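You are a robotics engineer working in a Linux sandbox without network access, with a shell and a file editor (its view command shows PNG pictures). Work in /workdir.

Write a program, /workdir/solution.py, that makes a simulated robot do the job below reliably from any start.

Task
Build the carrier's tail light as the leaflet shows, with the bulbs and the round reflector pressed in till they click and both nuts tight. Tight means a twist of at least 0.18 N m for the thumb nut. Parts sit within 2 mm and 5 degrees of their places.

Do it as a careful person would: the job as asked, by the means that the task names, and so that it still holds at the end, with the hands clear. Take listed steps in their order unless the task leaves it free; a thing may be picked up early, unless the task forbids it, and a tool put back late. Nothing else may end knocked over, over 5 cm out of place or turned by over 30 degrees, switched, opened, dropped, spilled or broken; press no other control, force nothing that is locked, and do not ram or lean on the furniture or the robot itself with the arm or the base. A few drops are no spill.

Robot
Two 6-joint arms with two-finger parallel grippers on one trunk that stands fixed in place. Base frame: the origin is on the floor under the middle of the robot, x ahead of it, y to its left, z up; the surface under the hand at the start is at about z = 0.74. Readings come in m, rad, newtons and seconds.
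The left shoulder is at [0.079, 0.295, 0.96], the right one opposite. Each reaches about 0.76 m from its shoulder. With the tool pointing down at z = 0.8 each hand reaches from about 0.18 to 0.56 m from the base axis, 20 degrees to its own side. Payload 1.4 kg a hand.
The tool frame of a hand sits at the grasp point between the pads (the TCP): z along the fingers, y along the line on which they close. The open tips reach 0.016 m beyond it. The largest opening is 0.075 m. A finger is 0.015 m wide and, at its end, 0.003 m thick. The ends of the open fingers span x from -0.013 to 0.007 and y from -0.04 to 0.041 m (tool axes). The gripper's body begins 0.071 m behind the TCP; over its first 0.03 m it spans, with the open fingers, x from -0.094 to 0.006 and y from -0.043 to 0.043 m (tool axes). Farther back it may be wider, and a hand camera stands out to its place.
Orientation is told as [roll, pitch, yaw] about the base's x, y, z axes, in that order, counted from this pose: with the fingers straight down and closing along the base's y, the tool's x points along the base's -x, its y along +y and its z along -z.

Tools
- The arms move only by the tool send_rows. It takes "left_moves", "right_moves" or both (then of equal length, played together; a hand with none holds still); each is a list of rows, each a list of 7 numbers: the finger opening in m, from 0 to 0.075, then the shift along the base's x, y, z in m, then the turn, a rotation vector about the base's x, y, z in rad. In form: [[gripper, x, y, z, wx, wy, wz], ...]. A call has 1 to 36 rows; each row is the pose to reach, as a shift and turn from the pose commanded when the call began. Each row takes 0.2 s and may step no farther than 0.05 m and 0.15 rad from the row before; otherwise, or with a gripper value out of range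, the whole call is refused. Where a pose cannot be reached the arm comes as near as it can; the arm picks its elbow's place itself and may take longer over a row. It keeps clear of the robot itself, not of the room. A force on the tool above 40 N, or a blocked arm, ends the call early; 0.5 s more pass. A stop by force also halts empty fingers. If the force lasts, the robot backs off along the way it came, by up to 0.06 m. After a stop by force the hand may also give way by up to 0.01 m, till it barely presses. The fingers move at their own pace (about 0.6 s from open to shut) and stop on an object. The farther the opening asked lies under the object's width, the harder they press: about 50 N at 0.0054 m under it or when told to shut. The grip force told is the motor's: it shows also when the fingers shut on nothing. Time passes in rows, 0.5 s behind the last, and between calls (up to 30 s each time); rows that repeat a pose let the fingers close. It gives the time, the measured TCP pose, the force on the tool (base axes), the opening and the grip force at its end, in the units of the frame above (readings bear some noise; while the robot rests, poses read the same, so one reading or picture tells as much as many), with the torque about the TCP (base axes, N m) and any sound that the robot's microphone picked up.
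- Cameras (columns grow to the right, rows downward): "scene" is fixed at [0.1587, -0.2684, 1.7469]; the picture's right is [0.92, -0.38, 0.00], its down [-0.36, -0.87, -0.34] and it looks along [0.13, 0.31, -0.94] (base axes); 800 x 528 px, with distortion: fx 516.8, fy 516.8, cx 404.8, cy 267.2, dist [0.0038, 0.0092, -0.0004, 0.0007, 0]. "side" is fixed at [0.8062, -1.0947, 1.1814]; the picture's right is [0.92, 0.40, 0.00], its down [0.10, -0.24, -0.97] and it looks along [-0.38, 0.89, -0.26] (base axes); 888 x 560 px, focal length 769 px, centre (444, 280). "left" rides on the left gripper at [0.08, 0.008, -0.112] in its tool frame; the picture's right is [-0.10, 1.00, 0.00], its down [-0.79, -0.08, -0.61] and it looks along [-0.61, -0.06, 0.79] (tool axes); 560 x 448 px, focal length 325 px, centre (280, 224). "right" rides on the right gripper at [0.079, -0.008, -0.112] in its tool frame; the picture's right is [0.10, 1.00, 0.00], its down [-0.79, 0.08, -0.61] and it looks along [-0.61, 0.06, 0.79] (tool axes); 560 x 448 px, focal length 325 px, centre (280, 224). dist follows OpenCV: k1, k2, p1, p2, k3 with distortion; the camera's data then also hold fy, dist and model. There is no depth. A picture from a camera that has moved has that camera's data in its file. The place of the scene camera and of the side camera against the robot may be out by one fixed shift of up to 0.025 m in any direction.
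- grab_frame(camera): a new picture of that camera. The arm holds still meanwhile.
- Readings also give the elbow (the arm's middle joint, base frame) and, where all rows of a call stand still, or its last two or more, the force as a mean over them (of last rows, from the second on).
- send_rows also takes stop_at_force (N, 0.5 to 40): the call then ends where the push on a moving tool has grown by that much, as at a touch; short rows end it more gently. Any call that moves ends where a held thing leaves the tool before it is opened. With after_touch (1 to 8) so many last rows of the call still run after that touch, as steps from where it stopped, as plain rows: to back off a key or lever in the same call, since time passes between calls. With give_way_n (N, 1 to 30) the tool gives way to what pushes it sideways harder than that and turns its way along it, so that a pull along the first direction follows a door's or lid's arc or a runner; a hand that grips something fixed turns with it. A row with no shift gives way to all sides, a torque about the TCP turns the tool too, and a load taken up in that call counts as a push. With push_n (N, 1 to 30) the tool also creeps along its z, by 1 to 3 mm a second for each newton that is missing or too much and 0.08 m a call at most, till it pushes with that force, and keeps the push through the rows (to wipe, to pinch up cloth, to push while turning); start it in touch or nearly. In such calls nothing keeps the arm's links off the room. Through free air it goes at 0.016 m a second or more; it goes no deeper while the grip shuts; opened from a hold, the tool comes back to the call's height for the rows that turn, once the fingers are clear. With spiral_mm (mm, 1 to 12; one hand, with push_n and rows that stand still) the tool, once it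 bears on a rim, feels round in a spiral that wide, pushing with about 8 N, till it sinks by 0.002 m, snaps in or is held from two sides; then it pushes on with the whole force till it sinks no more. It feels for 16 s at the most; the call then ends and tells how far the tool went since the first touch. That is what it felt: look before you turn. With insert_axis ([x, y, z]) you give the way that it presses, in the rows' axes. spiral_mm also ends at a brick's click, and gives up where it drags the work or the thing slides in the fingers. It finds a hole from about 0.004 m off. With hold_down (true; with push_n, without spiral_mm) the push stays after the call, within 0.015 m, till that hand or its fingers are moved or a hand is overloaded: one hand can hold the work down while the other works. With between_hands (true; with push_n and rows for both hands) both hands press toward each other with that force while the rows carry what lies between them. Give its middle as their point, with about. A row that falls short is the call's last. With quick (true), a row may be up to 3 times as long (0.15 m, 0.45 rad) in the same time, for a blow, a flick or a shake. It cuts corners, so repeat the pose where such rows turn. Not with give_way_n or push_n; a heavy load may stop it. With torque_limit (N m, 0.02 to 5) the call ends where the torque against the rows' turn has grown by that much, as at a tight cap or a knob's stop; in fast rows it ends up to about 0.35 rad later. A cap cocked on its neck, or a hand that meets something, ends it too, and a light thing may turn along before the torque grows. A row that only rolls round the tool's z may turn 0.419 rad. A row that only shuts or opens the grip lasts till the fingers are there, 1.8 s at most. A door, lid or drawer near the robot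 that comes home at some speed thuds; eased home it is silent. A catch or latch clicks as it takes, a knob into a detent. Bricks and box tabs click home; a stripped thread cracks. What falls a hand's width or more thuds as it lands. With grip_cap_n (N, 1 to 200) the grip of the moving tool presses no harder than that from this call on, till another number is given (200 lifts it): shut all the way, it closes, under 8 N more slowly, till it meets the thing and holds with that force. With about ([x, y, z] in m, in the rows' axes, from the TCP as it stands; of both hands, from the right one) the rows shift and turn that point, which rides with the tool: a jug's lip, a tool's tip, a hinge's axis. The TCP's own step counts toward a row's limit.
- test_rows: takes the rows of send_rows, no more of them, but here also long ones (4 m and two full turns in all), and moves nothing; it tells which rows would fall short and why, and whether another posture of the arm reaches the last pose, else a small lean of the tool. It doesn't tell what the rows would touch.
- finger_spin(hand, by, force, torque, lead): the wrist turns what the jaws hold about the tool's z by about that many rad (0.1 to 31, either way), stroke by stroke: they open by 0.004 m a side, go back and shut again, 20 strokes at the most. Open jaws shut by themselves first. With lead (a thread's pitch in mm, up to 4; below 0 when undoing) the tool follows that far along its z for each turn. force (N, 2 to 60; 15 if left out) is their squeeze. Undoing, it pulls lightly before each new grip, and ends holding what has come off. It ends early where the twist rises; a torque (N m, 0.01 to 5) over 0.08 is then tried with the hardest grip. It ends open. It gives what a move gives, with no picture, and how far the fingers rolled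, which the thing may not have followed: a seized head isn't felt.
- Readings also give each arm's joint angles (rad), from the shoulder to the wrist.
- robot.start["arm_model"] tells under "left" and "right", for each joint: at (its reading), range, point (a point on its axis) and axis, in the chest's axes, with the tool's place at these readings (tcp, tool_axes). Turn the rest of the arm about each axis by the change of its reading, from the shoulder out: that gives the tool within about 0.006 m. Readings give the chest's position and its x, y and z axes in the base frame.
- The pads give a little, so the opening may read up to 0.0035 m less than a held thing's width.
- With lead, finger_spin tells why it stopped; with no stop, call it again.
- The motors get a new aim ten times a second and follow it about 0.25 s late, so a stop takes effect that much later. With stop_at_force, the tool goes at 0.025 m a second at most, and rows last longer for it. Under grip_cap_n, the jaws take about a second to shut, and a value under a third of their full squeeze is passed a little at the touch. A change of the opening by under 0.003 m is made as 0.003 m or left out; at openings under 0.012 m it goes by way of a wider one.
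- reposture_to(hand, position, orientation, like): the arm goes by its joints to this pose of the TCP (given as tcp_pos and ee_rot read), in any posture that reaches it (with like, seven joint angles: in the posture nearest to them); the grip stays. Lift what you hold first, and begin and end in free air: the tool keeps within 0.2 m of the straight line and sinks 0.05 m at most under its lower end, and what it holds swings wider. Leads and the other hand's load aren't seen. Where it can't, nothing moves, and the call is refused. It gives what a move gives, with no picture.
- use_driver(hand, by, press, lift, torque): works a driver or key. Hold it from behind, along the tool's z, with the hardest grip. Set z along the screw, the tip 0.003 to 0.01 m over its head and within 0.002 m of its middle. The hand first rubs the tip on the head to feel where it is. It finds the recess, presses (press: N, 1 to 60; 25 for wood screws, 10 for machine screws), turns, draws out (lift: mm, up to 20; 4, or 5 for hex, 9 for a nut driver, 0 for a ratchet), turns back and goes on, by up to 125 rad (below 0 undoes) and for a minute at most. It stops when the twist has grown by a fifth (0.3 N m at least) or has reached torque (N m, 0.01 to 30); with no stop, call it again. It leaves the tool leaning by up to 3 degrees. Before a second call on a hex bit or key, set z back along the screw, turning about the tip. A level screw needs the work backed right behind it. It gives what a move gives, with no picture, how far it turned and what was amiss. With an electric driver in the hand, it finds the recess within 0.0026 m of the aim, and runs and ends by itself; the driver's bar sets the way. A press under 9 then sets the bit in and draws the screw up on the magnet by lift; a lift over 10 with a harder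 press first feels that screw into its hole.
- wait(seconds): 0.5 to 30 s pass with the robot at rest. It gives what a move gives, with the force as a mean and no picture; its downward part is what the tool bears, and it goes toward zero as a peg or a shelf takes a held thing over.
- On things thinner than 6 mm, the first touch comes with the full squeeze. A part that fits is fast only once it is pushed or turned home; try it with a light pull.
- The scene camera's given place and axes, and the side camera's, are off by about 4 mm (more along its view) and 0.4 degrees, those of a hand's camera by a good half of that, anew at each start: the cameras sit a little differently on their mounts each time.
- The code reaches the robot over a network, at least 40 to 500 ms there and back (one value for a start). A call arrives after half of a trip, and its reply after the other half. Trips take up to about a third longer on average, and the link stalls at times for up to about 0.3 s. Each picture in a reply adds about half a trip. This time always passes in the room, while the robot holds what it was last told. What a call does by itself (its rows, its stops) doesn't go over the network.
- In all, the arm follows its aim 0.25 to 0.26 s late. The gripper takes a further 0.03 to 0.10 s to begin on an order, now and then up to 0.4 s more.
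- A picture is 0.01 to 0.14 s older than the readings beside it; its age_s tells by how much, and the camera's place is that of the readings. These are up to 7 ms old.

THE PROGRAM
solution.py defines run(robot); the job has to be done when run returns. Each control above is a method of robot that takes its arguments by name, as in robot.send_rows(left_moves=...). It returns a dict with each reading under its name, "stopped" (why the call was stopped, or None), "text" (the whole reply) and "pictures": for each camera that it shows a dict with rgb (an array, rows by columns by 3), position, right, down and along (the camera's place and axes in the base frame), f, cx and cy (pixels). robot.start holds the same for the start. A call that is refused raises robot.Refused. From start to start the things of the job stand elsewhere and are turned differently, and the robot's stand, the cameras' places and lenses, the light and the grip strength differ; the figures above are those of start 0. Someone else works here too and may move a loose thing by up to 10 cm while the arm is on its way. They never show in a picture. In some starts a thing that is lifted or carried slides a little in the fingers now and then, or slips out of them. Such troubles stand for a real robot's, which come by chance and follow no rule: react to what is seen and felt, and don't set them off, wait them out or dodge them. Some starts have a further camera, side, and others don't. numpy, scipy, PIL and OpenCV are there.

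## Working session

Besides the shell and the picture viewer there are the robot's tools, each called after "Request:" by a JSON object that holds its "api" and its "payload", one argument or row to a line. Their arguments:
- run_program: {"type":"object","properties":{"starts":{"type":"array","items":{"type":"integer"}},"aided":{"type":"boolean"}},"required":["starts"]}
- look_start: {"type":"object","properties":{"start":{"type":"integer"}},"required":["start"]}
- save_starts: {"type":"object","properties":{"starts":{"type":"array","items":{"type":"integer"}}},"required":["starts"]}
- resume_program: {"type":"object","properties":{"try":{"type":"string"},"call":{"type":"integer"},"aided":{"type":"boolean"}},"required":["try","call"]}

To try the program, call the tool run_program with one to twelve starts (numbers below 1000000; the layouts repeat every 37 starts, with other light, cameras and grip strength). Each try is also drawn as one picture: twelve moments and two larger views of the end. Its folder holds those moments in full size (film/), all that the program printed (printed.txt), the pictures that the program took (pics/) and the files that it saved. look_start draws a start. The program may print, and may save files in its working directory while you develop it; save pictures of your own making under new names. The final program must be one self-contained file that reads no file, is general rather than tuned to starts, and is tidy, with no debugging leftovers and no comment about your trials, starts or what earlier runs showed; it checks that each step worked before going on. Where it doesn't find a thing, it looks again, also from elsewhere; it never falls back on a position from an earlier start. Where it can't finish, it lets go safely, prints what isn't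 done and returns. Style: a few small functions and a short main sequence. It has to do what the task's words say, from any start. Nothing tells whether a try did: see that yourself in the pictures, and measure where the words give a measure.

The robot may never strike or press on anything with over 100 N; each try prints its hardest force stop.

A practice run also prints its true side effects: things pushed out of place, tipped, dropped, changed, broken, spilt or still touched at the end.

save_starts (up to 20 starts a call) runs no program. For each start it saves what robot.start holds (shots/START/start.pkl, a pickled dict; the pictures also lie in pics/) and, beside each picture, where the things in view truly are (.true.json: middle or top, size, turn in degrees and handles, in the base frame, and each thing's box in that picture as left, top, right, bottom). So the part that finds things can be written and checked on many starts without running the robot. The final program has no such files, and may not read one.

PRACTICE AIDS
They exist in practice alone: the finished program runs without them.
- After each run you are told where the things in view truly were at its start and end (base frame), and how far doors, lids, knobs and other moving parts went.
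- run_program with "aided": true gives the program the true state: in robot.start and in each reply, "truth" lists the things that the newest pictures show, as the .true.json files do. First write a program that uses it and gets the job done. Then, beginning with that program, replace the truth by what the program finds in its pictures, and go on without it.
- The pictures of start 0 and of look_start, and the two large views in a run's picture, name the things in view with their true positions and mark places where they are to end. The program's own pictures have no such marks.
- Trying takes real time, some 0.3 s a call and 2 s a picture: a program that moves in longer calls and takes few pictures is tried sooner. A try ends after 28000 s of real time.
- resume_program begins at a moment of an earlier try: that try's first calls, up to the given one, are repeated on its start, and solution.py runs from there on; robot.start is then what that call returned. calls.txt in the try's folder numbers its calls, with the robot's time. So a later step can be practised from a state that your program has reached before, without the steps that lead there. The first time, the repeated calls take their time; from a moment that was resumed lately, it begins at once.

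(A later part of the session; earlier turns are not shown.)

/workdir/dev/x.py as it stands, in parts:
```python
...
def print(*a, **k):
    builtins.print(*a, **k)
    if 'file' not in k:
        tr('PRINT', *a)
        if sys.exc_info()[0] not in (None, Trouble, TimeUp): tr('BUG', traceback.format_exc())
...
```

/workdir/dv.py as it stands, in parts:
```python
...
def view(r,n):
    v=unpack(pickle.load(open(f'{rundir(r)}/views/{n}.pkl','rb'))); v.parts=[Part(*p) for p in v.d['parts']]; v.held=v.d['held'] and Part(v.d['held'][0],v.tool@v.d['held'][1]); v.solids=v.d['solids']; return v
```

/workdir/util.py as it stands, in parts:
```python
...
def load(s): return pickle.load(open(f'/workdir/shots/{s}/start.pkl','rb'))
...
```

```bash
cd /workdir/runs/029_start14 && ls pics/*.json | sed 's/pics.//' | sort -n | sed -n '30,75p' | tr '\n' ' '; cat pics/263_left.json; cat > /workdir/tmp/n4.py <<'EOF'
from dv import *
import json
r='/workdir/runs/029_start14/'
F=sorted(glob.glob(r+'pics/*_left.json'),key=lambda f:int(os.path.basename(f).split('_')[0]))
for n in (205,207,264):
    v=view('029_start14',n); best=min(F[:70],key=lambda f:abs(cv2.imread(f[:-4]+'png')[...,::-1].astype(int)-v.rgb).mean())
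    print(n,os.path.basename(best),json.load(open(best)))
print(sorted(json.load(open(f)).get('age_s',0) for f in F)[::8])
EOF
cd /workdir; ./py tmp/n4.py
```

```text
108_left.json 110_left.json 113_left.json 116_left.json 121_left.json 143_left.json 147_left.json 154_left.json 171_left.json 173_left.json 175_left.json 178_left.json 180_left.json 199_left.json 202_left.json 217_left.json 229_left.json 231_left.json 233_left.json 235_left.json 238_left.json 241_left.json 244_left.json 248_left.json 263_left.json 269_left.json 279_left.json 290_left.json 292_left.json 294_left.json 297_left.json 299_left.json 303_left.json 305_left.json 308_left.json 311_left.json 316_left.json 322_left.json 327_left.json 329_left.json 331_left.json 348_left.json 350_left.json 369_left.json 371_left.json 376_right.json {"position": [0.5424, 0.1972, 0.8433], "right": [0.0709, 0.9974, 0.0146], "down": [0.1777, -0.0271, 0.9837], "along": [0.9815, -0.0671, -0.1792], "f": 324.9, "cx": 280.0, "cy": 224.0, "age_s": 0.03}205 235_left.json {'position': [0.4631, 0.2063, 0.9312], 'right': [0.74, 0.5758, 0.3477], 'down': [0.4098, -0.7959, 0.4458], 'along': [0.5335, -0.1873, -0.8248], 'f': 324.9, 'cx': 280.0, 'cy': 224.0, 'age_s': 0.046}
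207 238_left.json {'position': [0.4671, 0.2521, 0.8663], 'right': [0.5629, 0.8239, 0.0649], 'down': [0.1553, -0.1826, 0.9708], 'along': [0.8118, -0.5364, -0.2308], 'f': 324.9, 'cx': 280.0, 'cy': 224.0, 'age_s': 0.035}
264 299_left.json {'position': [0.4514, 0.1155, 0.8524], 'right': [-0.4266, 0.8994, -0.0955], 'down': [0.0712, 0.1386, 0.9878], 'along': [0.9016, 0.4145, -0.1232], 'f': 324.9, 'cx': 280.0, 'cy': 224.0, 'age_s': 0.057}
[0.024, 0.026, 0.029, 0.031, 0.032, 0.034, 0.037, 0.04, 0.042, 0.043, 0.046, 0.047, 0.048, 0.05, 0.052, 0.055]
```

```bash
cd /workdir && ls && wc -l src/*.py dev/*.py
```

```text
__pycache__
ba.py
build.py
ck
dev
dv.py
kin.py
lags.txt
pics
py
runs
shots
show.py
sm.sh
snap.sh
snaps
solution.py
src
start0
tmp
trace.txt
tt.sh
util.py
views
  120 src/a_geometry.py
  271 src/b_models.py
  210 src/c_vision.py
  195 src/d_finding.py
  227 src/e_arm.py
  161 src/f_bench.py
  159 src/g_planning.py
  211 src/h_skills.py
  139 src/i_job.py
   22 dev/close.py
    8 dev/e1.py
   12 dev/e2.py
   62 dev/log.py
   19 dev/probe.py
    1 dev/short.py
   11 dev/survey.py
   83 dev/x.py
 1911 total
```

```bash
cd /workdir && cat src/a_geometry.py src/b_models.py
```

```text
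import itertools
from dataclasses import dataclass, field, replace
from functools import cached_property, lru_cache

import cv2
import numpy as np
from scipy import ndimage
from scipy.spatial.transform import Rotation

MM, DEG = 1e-3, np.pi / 180
X, Y, Z = np.eye(3)


# ------------------------------------------------------------------ poses

def norm(v):
    return np.linalg.norm(v, axis=-1)


def unit(v):
    return v / np.maximum(norm(v), 1e-12)[..., None]


def dot(a, b):
    return (a * b).sum(-1)


def angle(a, b):
    return np.arccos(np.clip(dot(a, b), -1, 1))


def shift(v):
    v = np.asarray(v, float)
    pose = np.tile(np.eye(4), v.shape[:-1] + (1, 1))
    pose[..., :3, 3] = v
    return pose


def turn(axis, by=1.0):
    v = np.multiply.outer(by, axis)
    pose = shift(0 * v)
    pose[..., :3, :3] = Rotation.from_rotvec(v.reshape(-1, 3)).as_matrix().reshape(*v.shape, 3)
    return pose


def frame(origin, axis, toward=X + 0.01 * Y):
    """The pose at origin with its z along axis and its x on the side of toward."""
    y = unit(np.cross(axis, toward + 1e-9 * Y))
    pose = shift(origin)
    pose[:3, :3] = np.c_[np.cross(y, axis), y, axis]
    return pose


def carry(pose, points):
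    return points @ np.swapaxes(pose[..., :3, :3], -1, -2) + pose[..., None, :3, 3]


def nudge(pose, step):
    """The pose shifted by step[:3] and turned about its own origin by step[3:]."""
    return shift(pose[:3, 3] + step[:3]) @ turn(step[3:]) @ shift(-pose[:3, 3]) @ pose


def between(a, b):
    """The step that nudges pose a to pose b."""
    return np.r_[b[:3, 3] - a[:3, 3], Rotation.from_matrix(b[:3, :3] @ a[:3, :3].T).as_rotvec()]


inverse = np.linalg.inv
DOWN = turn(Y, np.pi)


# ------------------------------------------------------------------ arm kinematics
# Joints: heading, upper arm's elevation, elbow bend, wrist bend, side swing, roll.

SIDES = {'left': 1, 'right': -1}
SHOULDER = np.array([0.06, 0.3, 0.96])
STEP, UPPER, FORE, DROP = 0.02, 0.264, 0.2522, 0.074
WRIST = np.array([-0.0439, 0, -0.1662])
JOINT_AXES = np.array([Z, -Y, Y, -Y, X, Z])
JOINT_MIN = np.array([-2.0, -0.45, 0.12, -0.17, -1.5, -2.05])
JOINT_MAX = np.array([2.0, 2.6, 2.75, 2.8, 1.5, 2.05])
# The robot keeps each hand, taken as these balls (x, y, z, radius), clear of its trunk and of that arm.
HAND_BULK = np.array([(x, side * y, z, radius) for side in (1, -1) for x, y, z, radius in (
    (-1, 38, 4, 17), (-15, 37, -43, 35), (-11, 41, -63, 35), (-76, 46, -67, 30), (-44, 10, -170, 54), (78, 6, -130, 31))]) * MM
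TRUNK_CORNER, ARM_RADIUS = np.array([0.152, 0.426, 0.855]), 0.038


def links(q, side):
    """The poses of the six links and, last, of the tool."""
    offsets = [SHOULDER * [1, side, 1], STEP * X, UPPER * X, FORE * X, -DROP * Z, 0 * Z]
    local = np.moveaxis(shift(offsets) @ turn(JOINT_AXES * q[..., None]), -3, 0)
    return np.array(list(itertools.accumulate([*local, DOWN @ shift(-WRIST)], np.matmul)))


def joints(tool, side):
    """The joint angles for tool poses; the elbow's bend is zero for those out of reach."""
    x, y, z = (tool[..., :3, k] for k in range(3))
    wrist = tool[..., :3, 3] + tool[..., :3, :3] @ WRIST - SHOULDER * [1, side, 1]
    heading = np.arctan2(wrist[..., 1], wrist[..., 0])
    c, s = np.cos(heading), np.sin(heading)
    lean = np.arctan2(c * z[..., 0] + s * z[..., 1], -z[..., 2])
    swing = np.arcsin(np.clip(c * z[..., 1] - s * z[..., 0], -1, 1))
    ahead = np.stack([np.cos(lean) * c, np.cos(lean) * s, np.sin(lean)], -1)
    roll = np.arctan2(-dot(y, ahead), -dot(x, ahead))
    out = norm(wrist[..., :2]) - STEP - DROP * np.sin(lean)
    up = wrist[..., 2] + DROP * np.cos(lean)
    bend = np.arccos(np.clip((out ** 2 + up ** 2 - UPPER ** 2 - FORE ** 2) / (2 * UPPER * FORE), -1, 1))
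    rise = np.arctan2(up, out) + np.arctan2(FORE * np.sin(bend), UPPER + FORE * np.cos(bend))
    return np.stack([heading, rise, bend, lean - rise + bend, swing, roll], -1)


def body_gap(q, side):
    """How far the hand is from the robot's trunk, shoulder and upper arm."""
    poses = links(q, side)
    points, (column, shoulder, elbow) = carry(poses[6], HAND_BULK[:, :3]), poses[:3, ..., None, :3, 3]
    gaps = norm(np.maximum(points * [1, side, 1] - TRUNK_CORNER, 0))
    for start, run in ((column, -0.16 * Z), (shoulder, elbow - shoulder)):
        along = np.clip(dot(points - start, run) / dot(run, run), 0, 1)
        gaps = np.minimum(gaps, norm(points - start - along[..., None] * run) - ARM_RADIUS)
    return (gaps - HAND_BULK[:, 3]).min(-1)
from a_geometry import *


# ------------------------------------------------------------------ what the things look like
# All places are in the board's frame: the origin lies on the floor under the middle of the
# housing, x points across the housing toward the leaflet, y along it to the left.

TABLE, BOARD, HOUSING = 0.740, 0.749, 0.7626
BOARD_X, BOARD_Y = (-0.1923, 0.1361), 0.3292
SOCKETS = 0.056 * np.arange(2, -3, -1)
STUDS, THREAD_PITCH = (0.168, -0.168), 0.001
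SOCKET_TOP, STUD_TOP, TAB_TOP, TAB_X = 0.7804, 0.787, 0.7635, -0.057
RACKS = ((0.027, 3), (-0.028, 2))
RACK_Y, RACK_PITCH, RACK_TOP = -0.268, 0.042, 0.759
# Where the foot of each kind of part is when it is home, from left to right.
SEATS = {'cup': [(0, y, 0.769) for y in SOCKETS], 'bulb': [(0, y, 0.769) for y in SOCKETS],
         'lens': [(0, y, 0.763) for y in SOCKETS], 'bezel': [(0, 0, 0.766)], 'nut': [(0, y, 0.775) for y in STUDS],
         'reflector': [(TAB_X, 0, 0.756)]}
BEZEL_REST = np.array([0.097, 0, 0.759])


def line_edge(a, b, outward, rounding, face):
    """Edge points, one a row: place, direction, the side face's normal, the rounding radius and,
    where the side face differs in shade from the top, its height."""
    a, b = np.array(a), np.array(b)
    count = max(2, int(norm(b - a) / (5 * MM)))
    points = a + np.outer(np.arange(count) + 0.5, b - a) / count - rounding * (outward + Z)
    return np.c_[points, np.tile([*unit(b - a), *outward, rounding, face], (count, 1))]


def ring_edge(x, y, z, radius, face=0.0):
    """The top edge of a boss or, with a radius below zero, of a hole."""
    count = int(8 + abs(radius) / MM)
    around = (np.arange(count) + 0.5) * 2 * np.pi / count
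    out = np.c_[np.cos(around), np.sin(around), 0 * around]
    return np.c_[[x, y, z] + radius * out, np.cross(Z, out), out, 0 * around, 0 * around + face]


def box_edges(x0, x1, y0, y1, z, face=0.0, rounding=0.0, corner=2 * MM):
    sides = [((x, y0 + corner, z), (x, y1 - corner, z), normal) for x, normal in ((x0, -X), (x1, X))]
    sides += [((x0 + corner, y, z), (x1 - corner, y, z), normal) for y, normal in ((y0, -Y), (y1, Y))]
    return np.vstack([line_edge(*side, rounding, face) for side in sides])


def block(x0, x1, y0, y1, top):
    """An upright solid as a row: middle, half sizes, turn, rounding radius, top, slope of the top."""
    return [(x0 + x1) / 2, (y0 + y1) / 2, (x1 - x0) / 2, (y1 - y0) / 2, 0, 0, top, 0]


def post(x, y, radius, top):
    return [x, y, 0, 0, 0, radius, top, 0]


def fixture():
    """The edges and the solids of the board with the housing in its cleats."""
    boxes = [(*BOARD_X, -BOARD_Y, BOARD_Y, BOARD)]
    boxes += [(x - 0.0142, x + 0.0142, RACK_Y - half, RACK_Y + half, RACK_TOP)
              for x, holes in RACKS for half in [holes * RACK_PITCH / 2 - 0.0037]]
    for side in (1, -1):
        boxes += [(*sorted([0.034 * s, 0.0425 * s]), *sorted([0.0841 * side, 0.1575 * side]), 0.7536)
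                  for s in (1, -1)]
        boxes += [(-0.0193, 0.0193, *sorted([0.187 * side, 0.1957 * side]), 0.7536)]
    housing, tab = (-0.033, 0.033, -0.186, 0.186, HOUSING), (-0.079, -0.028, -0.025, 0.025, 0.755)
    posts = [(0, y, SOCKET_TOP, 0.011) for y in SOCKETS] + [(0, y, STUD_TOP, 0.002) for y in STUDS]
    posts += [(TAB_X, 0, TAB_TOP, 0.0107), (-0.093, -0.27, 0.758, 0.01)]
    posts += [(0.0901 - 0.072 * (k // 2), 0.302 - 0.068 * (k % 2), 0.7505, 0.0104) for k in range(5)]
    holes = [(0, y, SOCKET_TOP, -0.0077) for y in SOCKETS] + [(TAB_X, 0, TAB_TOP, -0.0045)]
    holes += [(x, RACK_Y + RACK_PITCH * (k - (n - 1) / 2), RACK_TOP, -0.0077) for x, n in RACKS for k in range(n)]
    edges = [box_edges(*box, face=box[4] - BOARD or BOARD - TABLE) for box in boxes]
    edges += [box_edges(-0.1907, -0.1773, -0.055, 0.055, BOARD, face=1)]
    edges += [box_edges(*housing, 0, 3 * MM, 6 * MM), box_edges(*tab, 0, 2 * MM, 4 * MM)]
    edges += [ring_edge(x, y, z, r, face=z - BOARD + 4 * MM) for x, y, z, r in posts + holes]
    rails = [(0.0685, 0.1245, y - 0.0035, y + 0.0035, BEZEL_REST[2]) for y in (0.085, -0.085)]
    solids = [block(*box) for box in boxes + rails + [housing, tab]] + [post(x, y, max(r, 5 * MM), z) for x, y, z, r in posts]
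    return np.vstack(edges), np.array(solids)


FIXTURE_EDGES, FIXTURE_SOLIDS = fixture()
# The table, and the space that the tray of cloths and the folded shirt take beside the board.
FURNITURE = [block(-2, 2, -2, 2, TABLE), block(0.028, 0.32, 0.367, 0.8, 0.782), block(0.06, 0.3, 0.41, 0.8, 0.88),
             block(0.025, 0.38, -0.8, -0.367, 0.772)]


def silhouette(edges, eye):
    """Those edge points that show as one clear line, with their directions."""
    sight = unit(eye - edges[:, :3])
    facing = dot(sight, edges[:, 6:9])
    clear = (facing < 0) | (facing * edges[:, 10] > 0.008 * norm(eye - edges[:, :3]))
    edges, sight = edges[clear], sight[clear]
    out = unit(np.cross(edges[:, 3:6], sight))
    out *= np.sign(dot(out, edges[:, 6:9] + Z))[:, None]
    return edges[:, :3] + out * edges[:, 9:10], edges[:, 3:6]


def distance(points, solids):
    """From each point to each solid; below zero inside."""
    x, y, half_x, half_y, yaw, radius, top, slope = solids.T.astype(np.float32)
    points = points[..., None, :].astype(np.float32)
    dx, dy, c, s = points[..., 0] - x, points[..., 1] - y, np.cos(yaw), np.sin(yaw)
    u, v = abs(c * dx + s * dy) - half_x, abs(c * dy - s * dx) - half_y
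    beside = np.sqrt(np.maximum(u, 0) ** 2 + np.maximum(v, 0) ** 2) + np.minimum(np.maximum(u, v), 0) - radius
    above = (points[..., 2] - top - slope * (c * dx + s * dy)) / np.sqrt(1 + slope ** 2)
    return np.where((beside > 0) & (above > 0), np.sqrt(beside ** 2 + above ** 2), np.maximum(beside, above))


def hidden(points, eye, solids):
    """Whether a solid stands between the eye and each point."""
    sight = unit(eye - points)
    steps = np.array([2, 4, 7, 11, 16, 23, 31, 40, 52, 66]) * MM
    return (distance(points[:, None] + steps[:, None] * sight[:, None], solids) < -0.3 * MM).any((1, 2))


def ground(points):
    on_board = (BOARD_X[0] < points[..., 0]) & (points[..., 0] < BOARD_X[1]) & (abs(points[..., 1]) < BOARD_Y)
    return np.where(on_board, BOARD, TABLE)


class Shape:
    """A turned part. Its section runs from the foot round the outside to the top, as
    (radius, height) in mm, with a third number where the corner shows as a line."""

    def __init__(self, *section):
        self.section = np.array([corner[:2] for corner in section]) * MM
        self.marked = [len(corner) > 2 for corner in section]
        self.radius, self.height = self.section.max(0)
        self.inside = np.zeros((400, 400), np.uint8)
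        cv2.fillPoly(self.inside, [np.round(self.section * 4000).astype(np.int32) + [0, 1]], 1)

    @lru_cache(maxsize=None)
    def outline(self, degrees):
        """The points and directions of its lines, seen from the x side, so far off its axis."""
        eye = self.height / 2 * Z + 0.2 * (np.sin(degrees * DEG) * X + np.cos(degrees * DEG) * Z)
        runs = np.roll(self.section, -1, 0) - self.section
        normals = unit(runs[:, ::-1] * [1, -1])
        points, directions, sources = [], [], []
        for k, (r, z) in enumerate(self.section):
            ring = ring_edge(0, 0, z, r)
            before, after = (dot(eye - ring[:, :3], n[0] * ring[:, 6:9] + n[1] * Z) > 0 for n in normals[[k - 1, k]])
            convex = normals[k - 1] @ runs[k] < 0
            shows = (r > 0) & ((convex & (before != after)) | (self.marked[k] & before & after))
            points += [*ring[shows, :3]]
            directions += [*ring[shows, 3:6]]
            cosine = (r - normals[k, 1] * (eye[2] - z) / max(normals[k, 0], 1e-9)) / max(eye[0], 1e-9)
            if normals[k, 0] > 0 and abs(cosine) < 1:
                count = int(norm(runs[k]) / (3 * MM) + 0.5)
                for side, i in itertools.product((1, -1), range(count)):
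                    plane = np.array([[cosine, side * np.sqrt(1 - cosine ** 2), 0], Z])
                    points.append((self.section[k] + runs[k] * (i + 0.5) / count) @ plane)
                    directions.append(unit(runs[k]) @ plane)
            sources += [k] * (len(points) - len(sources))
        points, directions = np.array(points), np.array(directions)
        rays = points[:, None] + np.arange(1, 60, 0.7)[:, None] * MM * unit(eye - points)[:, None]
        cells = np.clip(np.stack([rays[..., 2] * 4000 + 1.5, norm(rays[..., :2]) * 4000 + 1.5]), 0, 399).astype(int)
        seen = self.inside[cells[0], cells[1]].sum(1) < 3
        points, directions, sources = points[seen], directions[seen], np.array(sources)[seen]
        sight = unit(points - eye)
        normals = unit(np.cross(directions, sight))
        gaps = 0.2 * (sight[:, None] - sight)
        alike = (norm(gaps) < 3 * MM) & (abs(dot(gaps, normals)) < 1.2 * MM) & (abs(normals @ normals.T) > 0.9)
        single = ~(alike & (sources[:, None] < sources)).any(1)
        return points[single], directions[single]


SHAPES = {
    'cup': Shape((11.6, 0, 1), (14.3, 0, 1), (14.3, 7, 1), (18.1, 15, 1), (18.1, 22, 1), (16, 22, 1), (16, 15), (11.8, 7)),
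    'bulb': Shape((0, 0), (6.3, 0), (7.2, 1), (7.2, 15, 1), (9.3, 16), (9.3, 29), (7.6, 33), (4, 35.2), (0, 36)),
    'lens': Shape((21, 0, 1), (26.4, 0), (26.4, 2.7, 1), (23.6, 2.7), (22.5, 46.5, 1), (0, 48), (0, 45), (21, 45)),
    'nut': Shape((3.3, 0, 1), (7, 0, 1), (7, 8, 1), (12.2, 8, 1), (12.2, 19, 1), (3, 19, 1)),
    'reflector': Shape((0, 0), (4, 0), (4, 8), (20, 8), (20, 17, 1), (17.5, 17, 1), (0, 18)),
}


class Bezel:
    """The flat frame; its own x runs across it and its origin is in the middle of its underside."""
    width, length, height, radius = 0.058, 0.3666, 0.009, 0.185
    edges = np.vstack([box_edges(-width / 2, width / 2, -length / 2, length / 2, height, height, corner=12 * MM)]
                      + [ring_edge(0, y, 0.009, -0.0242, 0.009) for y in SOCKETS]
                      + [ring_edge(0, y, 0.009, -0.0033, 0.009) for y in STUDS])


class Leaflet:
    """The leaning sheet; its origin is in the middle of its foot."""
    width, length, height, radius = 0.15, 0.42, 0.258, 0.25
    edges = box_edges(0, 0.298, -0.21, 0.21, 0, face=1)
    edges[:, :9] = (edges[:, :9].reshape(-1, 3) @ turn(Y, -60 * DEG)[:3, :3].T).reshape(-1, 9)


SHAPES.update(bezel=Bezel(), leaflet=Leaflet())


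@dataclass(eq=False)
class Part:
    kind: str
    pose: np.ndarray
    colour: str = ''
    seated: bool = False
    mishaps: int = 0

    @property
    def shape(self):
        return SHAPES[self.kind]

    @property
    def axis(self):
        return self.pose[:3, 2]

    @property
    def middle(self):
        return self.pose[:3, 3] + self.axis * self.shape.height / 2

    @property
    def marks(self):
        """The points of its foot that have to come over their places."""
        return carry(self.pose, np.outer([1, -1], SOCKETS[0] * Y) if self.kind == 'bezel' else 0 * X)

    @property
    def near_seat(self):
        return norm((self.pose[:3, 3] - SEATS[self.kind])[:, :2]).min() < 0.015

    def at(self, pose):
        return replace(self, pose=pose)

    def lines(self, eye):
        if self.kind in ('bezel', 'leaflet'):
            pose = self.pose
            points, directions = silhouette(self.shape.edges, carry(inverse(pose), eye)[0])
        else:
            pose = frame(self.pose[:3, 3], self.axis, eye - self.middle)
            points, directions = self.shape.outline(2 * round(angle(unit(eye - self.middle), self.axis) / DEG / 2))
        return carry(pose, points), directions @ pose[:3, :3].T

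    def balls(self):
        """Points on its skin, as balls of no size."""
        if self.kind == 'bezel':
            points = self.shape.edges[::6, :3] * [1, 1, 0]
        else:
            rims = self.shape.section[cv2.convexHull(self.shape.section.astype(np.float32), returnPoints=False)[:, 0]]
            points = np.vstack([ring_edge(0, 0, z, r)[::3, :3] for r, z in rims if r])
        return np.c_[carry(self.pose, points), np.zeros(len(points))]

    def solid(self):
        shape, (x, y, z) = self.shape, self.middle
        yaw = np.arctan2(*self.pose[1::-1, 0])
        if self.kind == 'bezel':
            return [x, y, shape.width / 2, shape.length / 2, yaw, 0, z + shape.height / 2, 0]
        if self.kind == 'leaflet':
            x, y, _ = carry(self.pose, shape.width / 2 * X)[0]
            return [x, y, shape.width / 2, shape.length / 2, yaw, 0, z, shape.height / shape.width]
        flat = norm(self.axis[:2])
        top = self.pose[2, 3] + (shape.section @ [flat, self.axis[2]]).max()
        length = max(flat * shape.height / 2 - 0.4 * flat * shape.radius, 0)
        return [x, y, length, 0, np.arctan2(*self.axis[1::-1]), shape.radius, top, 0]


# The finger by its height along the tool: z, x of its back edge, thickness (mm).
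FINGER = np.array([(16, -6, 3), (11, -11, 3.7), (5, -17, 5), (-3, -24, 7), (-10, -30, 9), (-17, -36, 11), (-25, -43, 13),
                   (-33, -50, 15.5), (-40, -56, 18), (-45, -66, 20), (-50, -77, 22), (-56, -88, 24), (-71, -94, 27)]) * MM
BODY_POINTS = np.array(list(itertools.product(np.linspace(-94, 6, 4), np.linspace(-43, 43, 5), (-71, -101)))) * MM


def finger_points(opening, side):
    return np.array([(x, side * (opening / 2 + share * thick), z) for z, back, thick in FINGER
                     for x, share in ((back, 0), (back, 0.5), (back, 1), (back / 2, 1), (7 * MM, 0), (7 * MM, 1))])


def hand_balls(opening):
    """The hand as balls (x, y, z, radius) in the tool's frame."""
    skin = np.vstack([finger_points(opening, 1), finger_points(opening, -1), BODY_POINTS])
    camera = [(87, 0, -123, 27)] + [(x, 0, -125, 12) for x in (15, 35, 55)]
    wrist = [(-44, 0, -125, 34), (-44, 0, -170, 45), (-80, 0, -175, 40), (-44, 0, -215, 45)]
    return np.vstack([np.c_[skin, np.zeros(len(skin))], np.array(camera + wrist) * MM])
```

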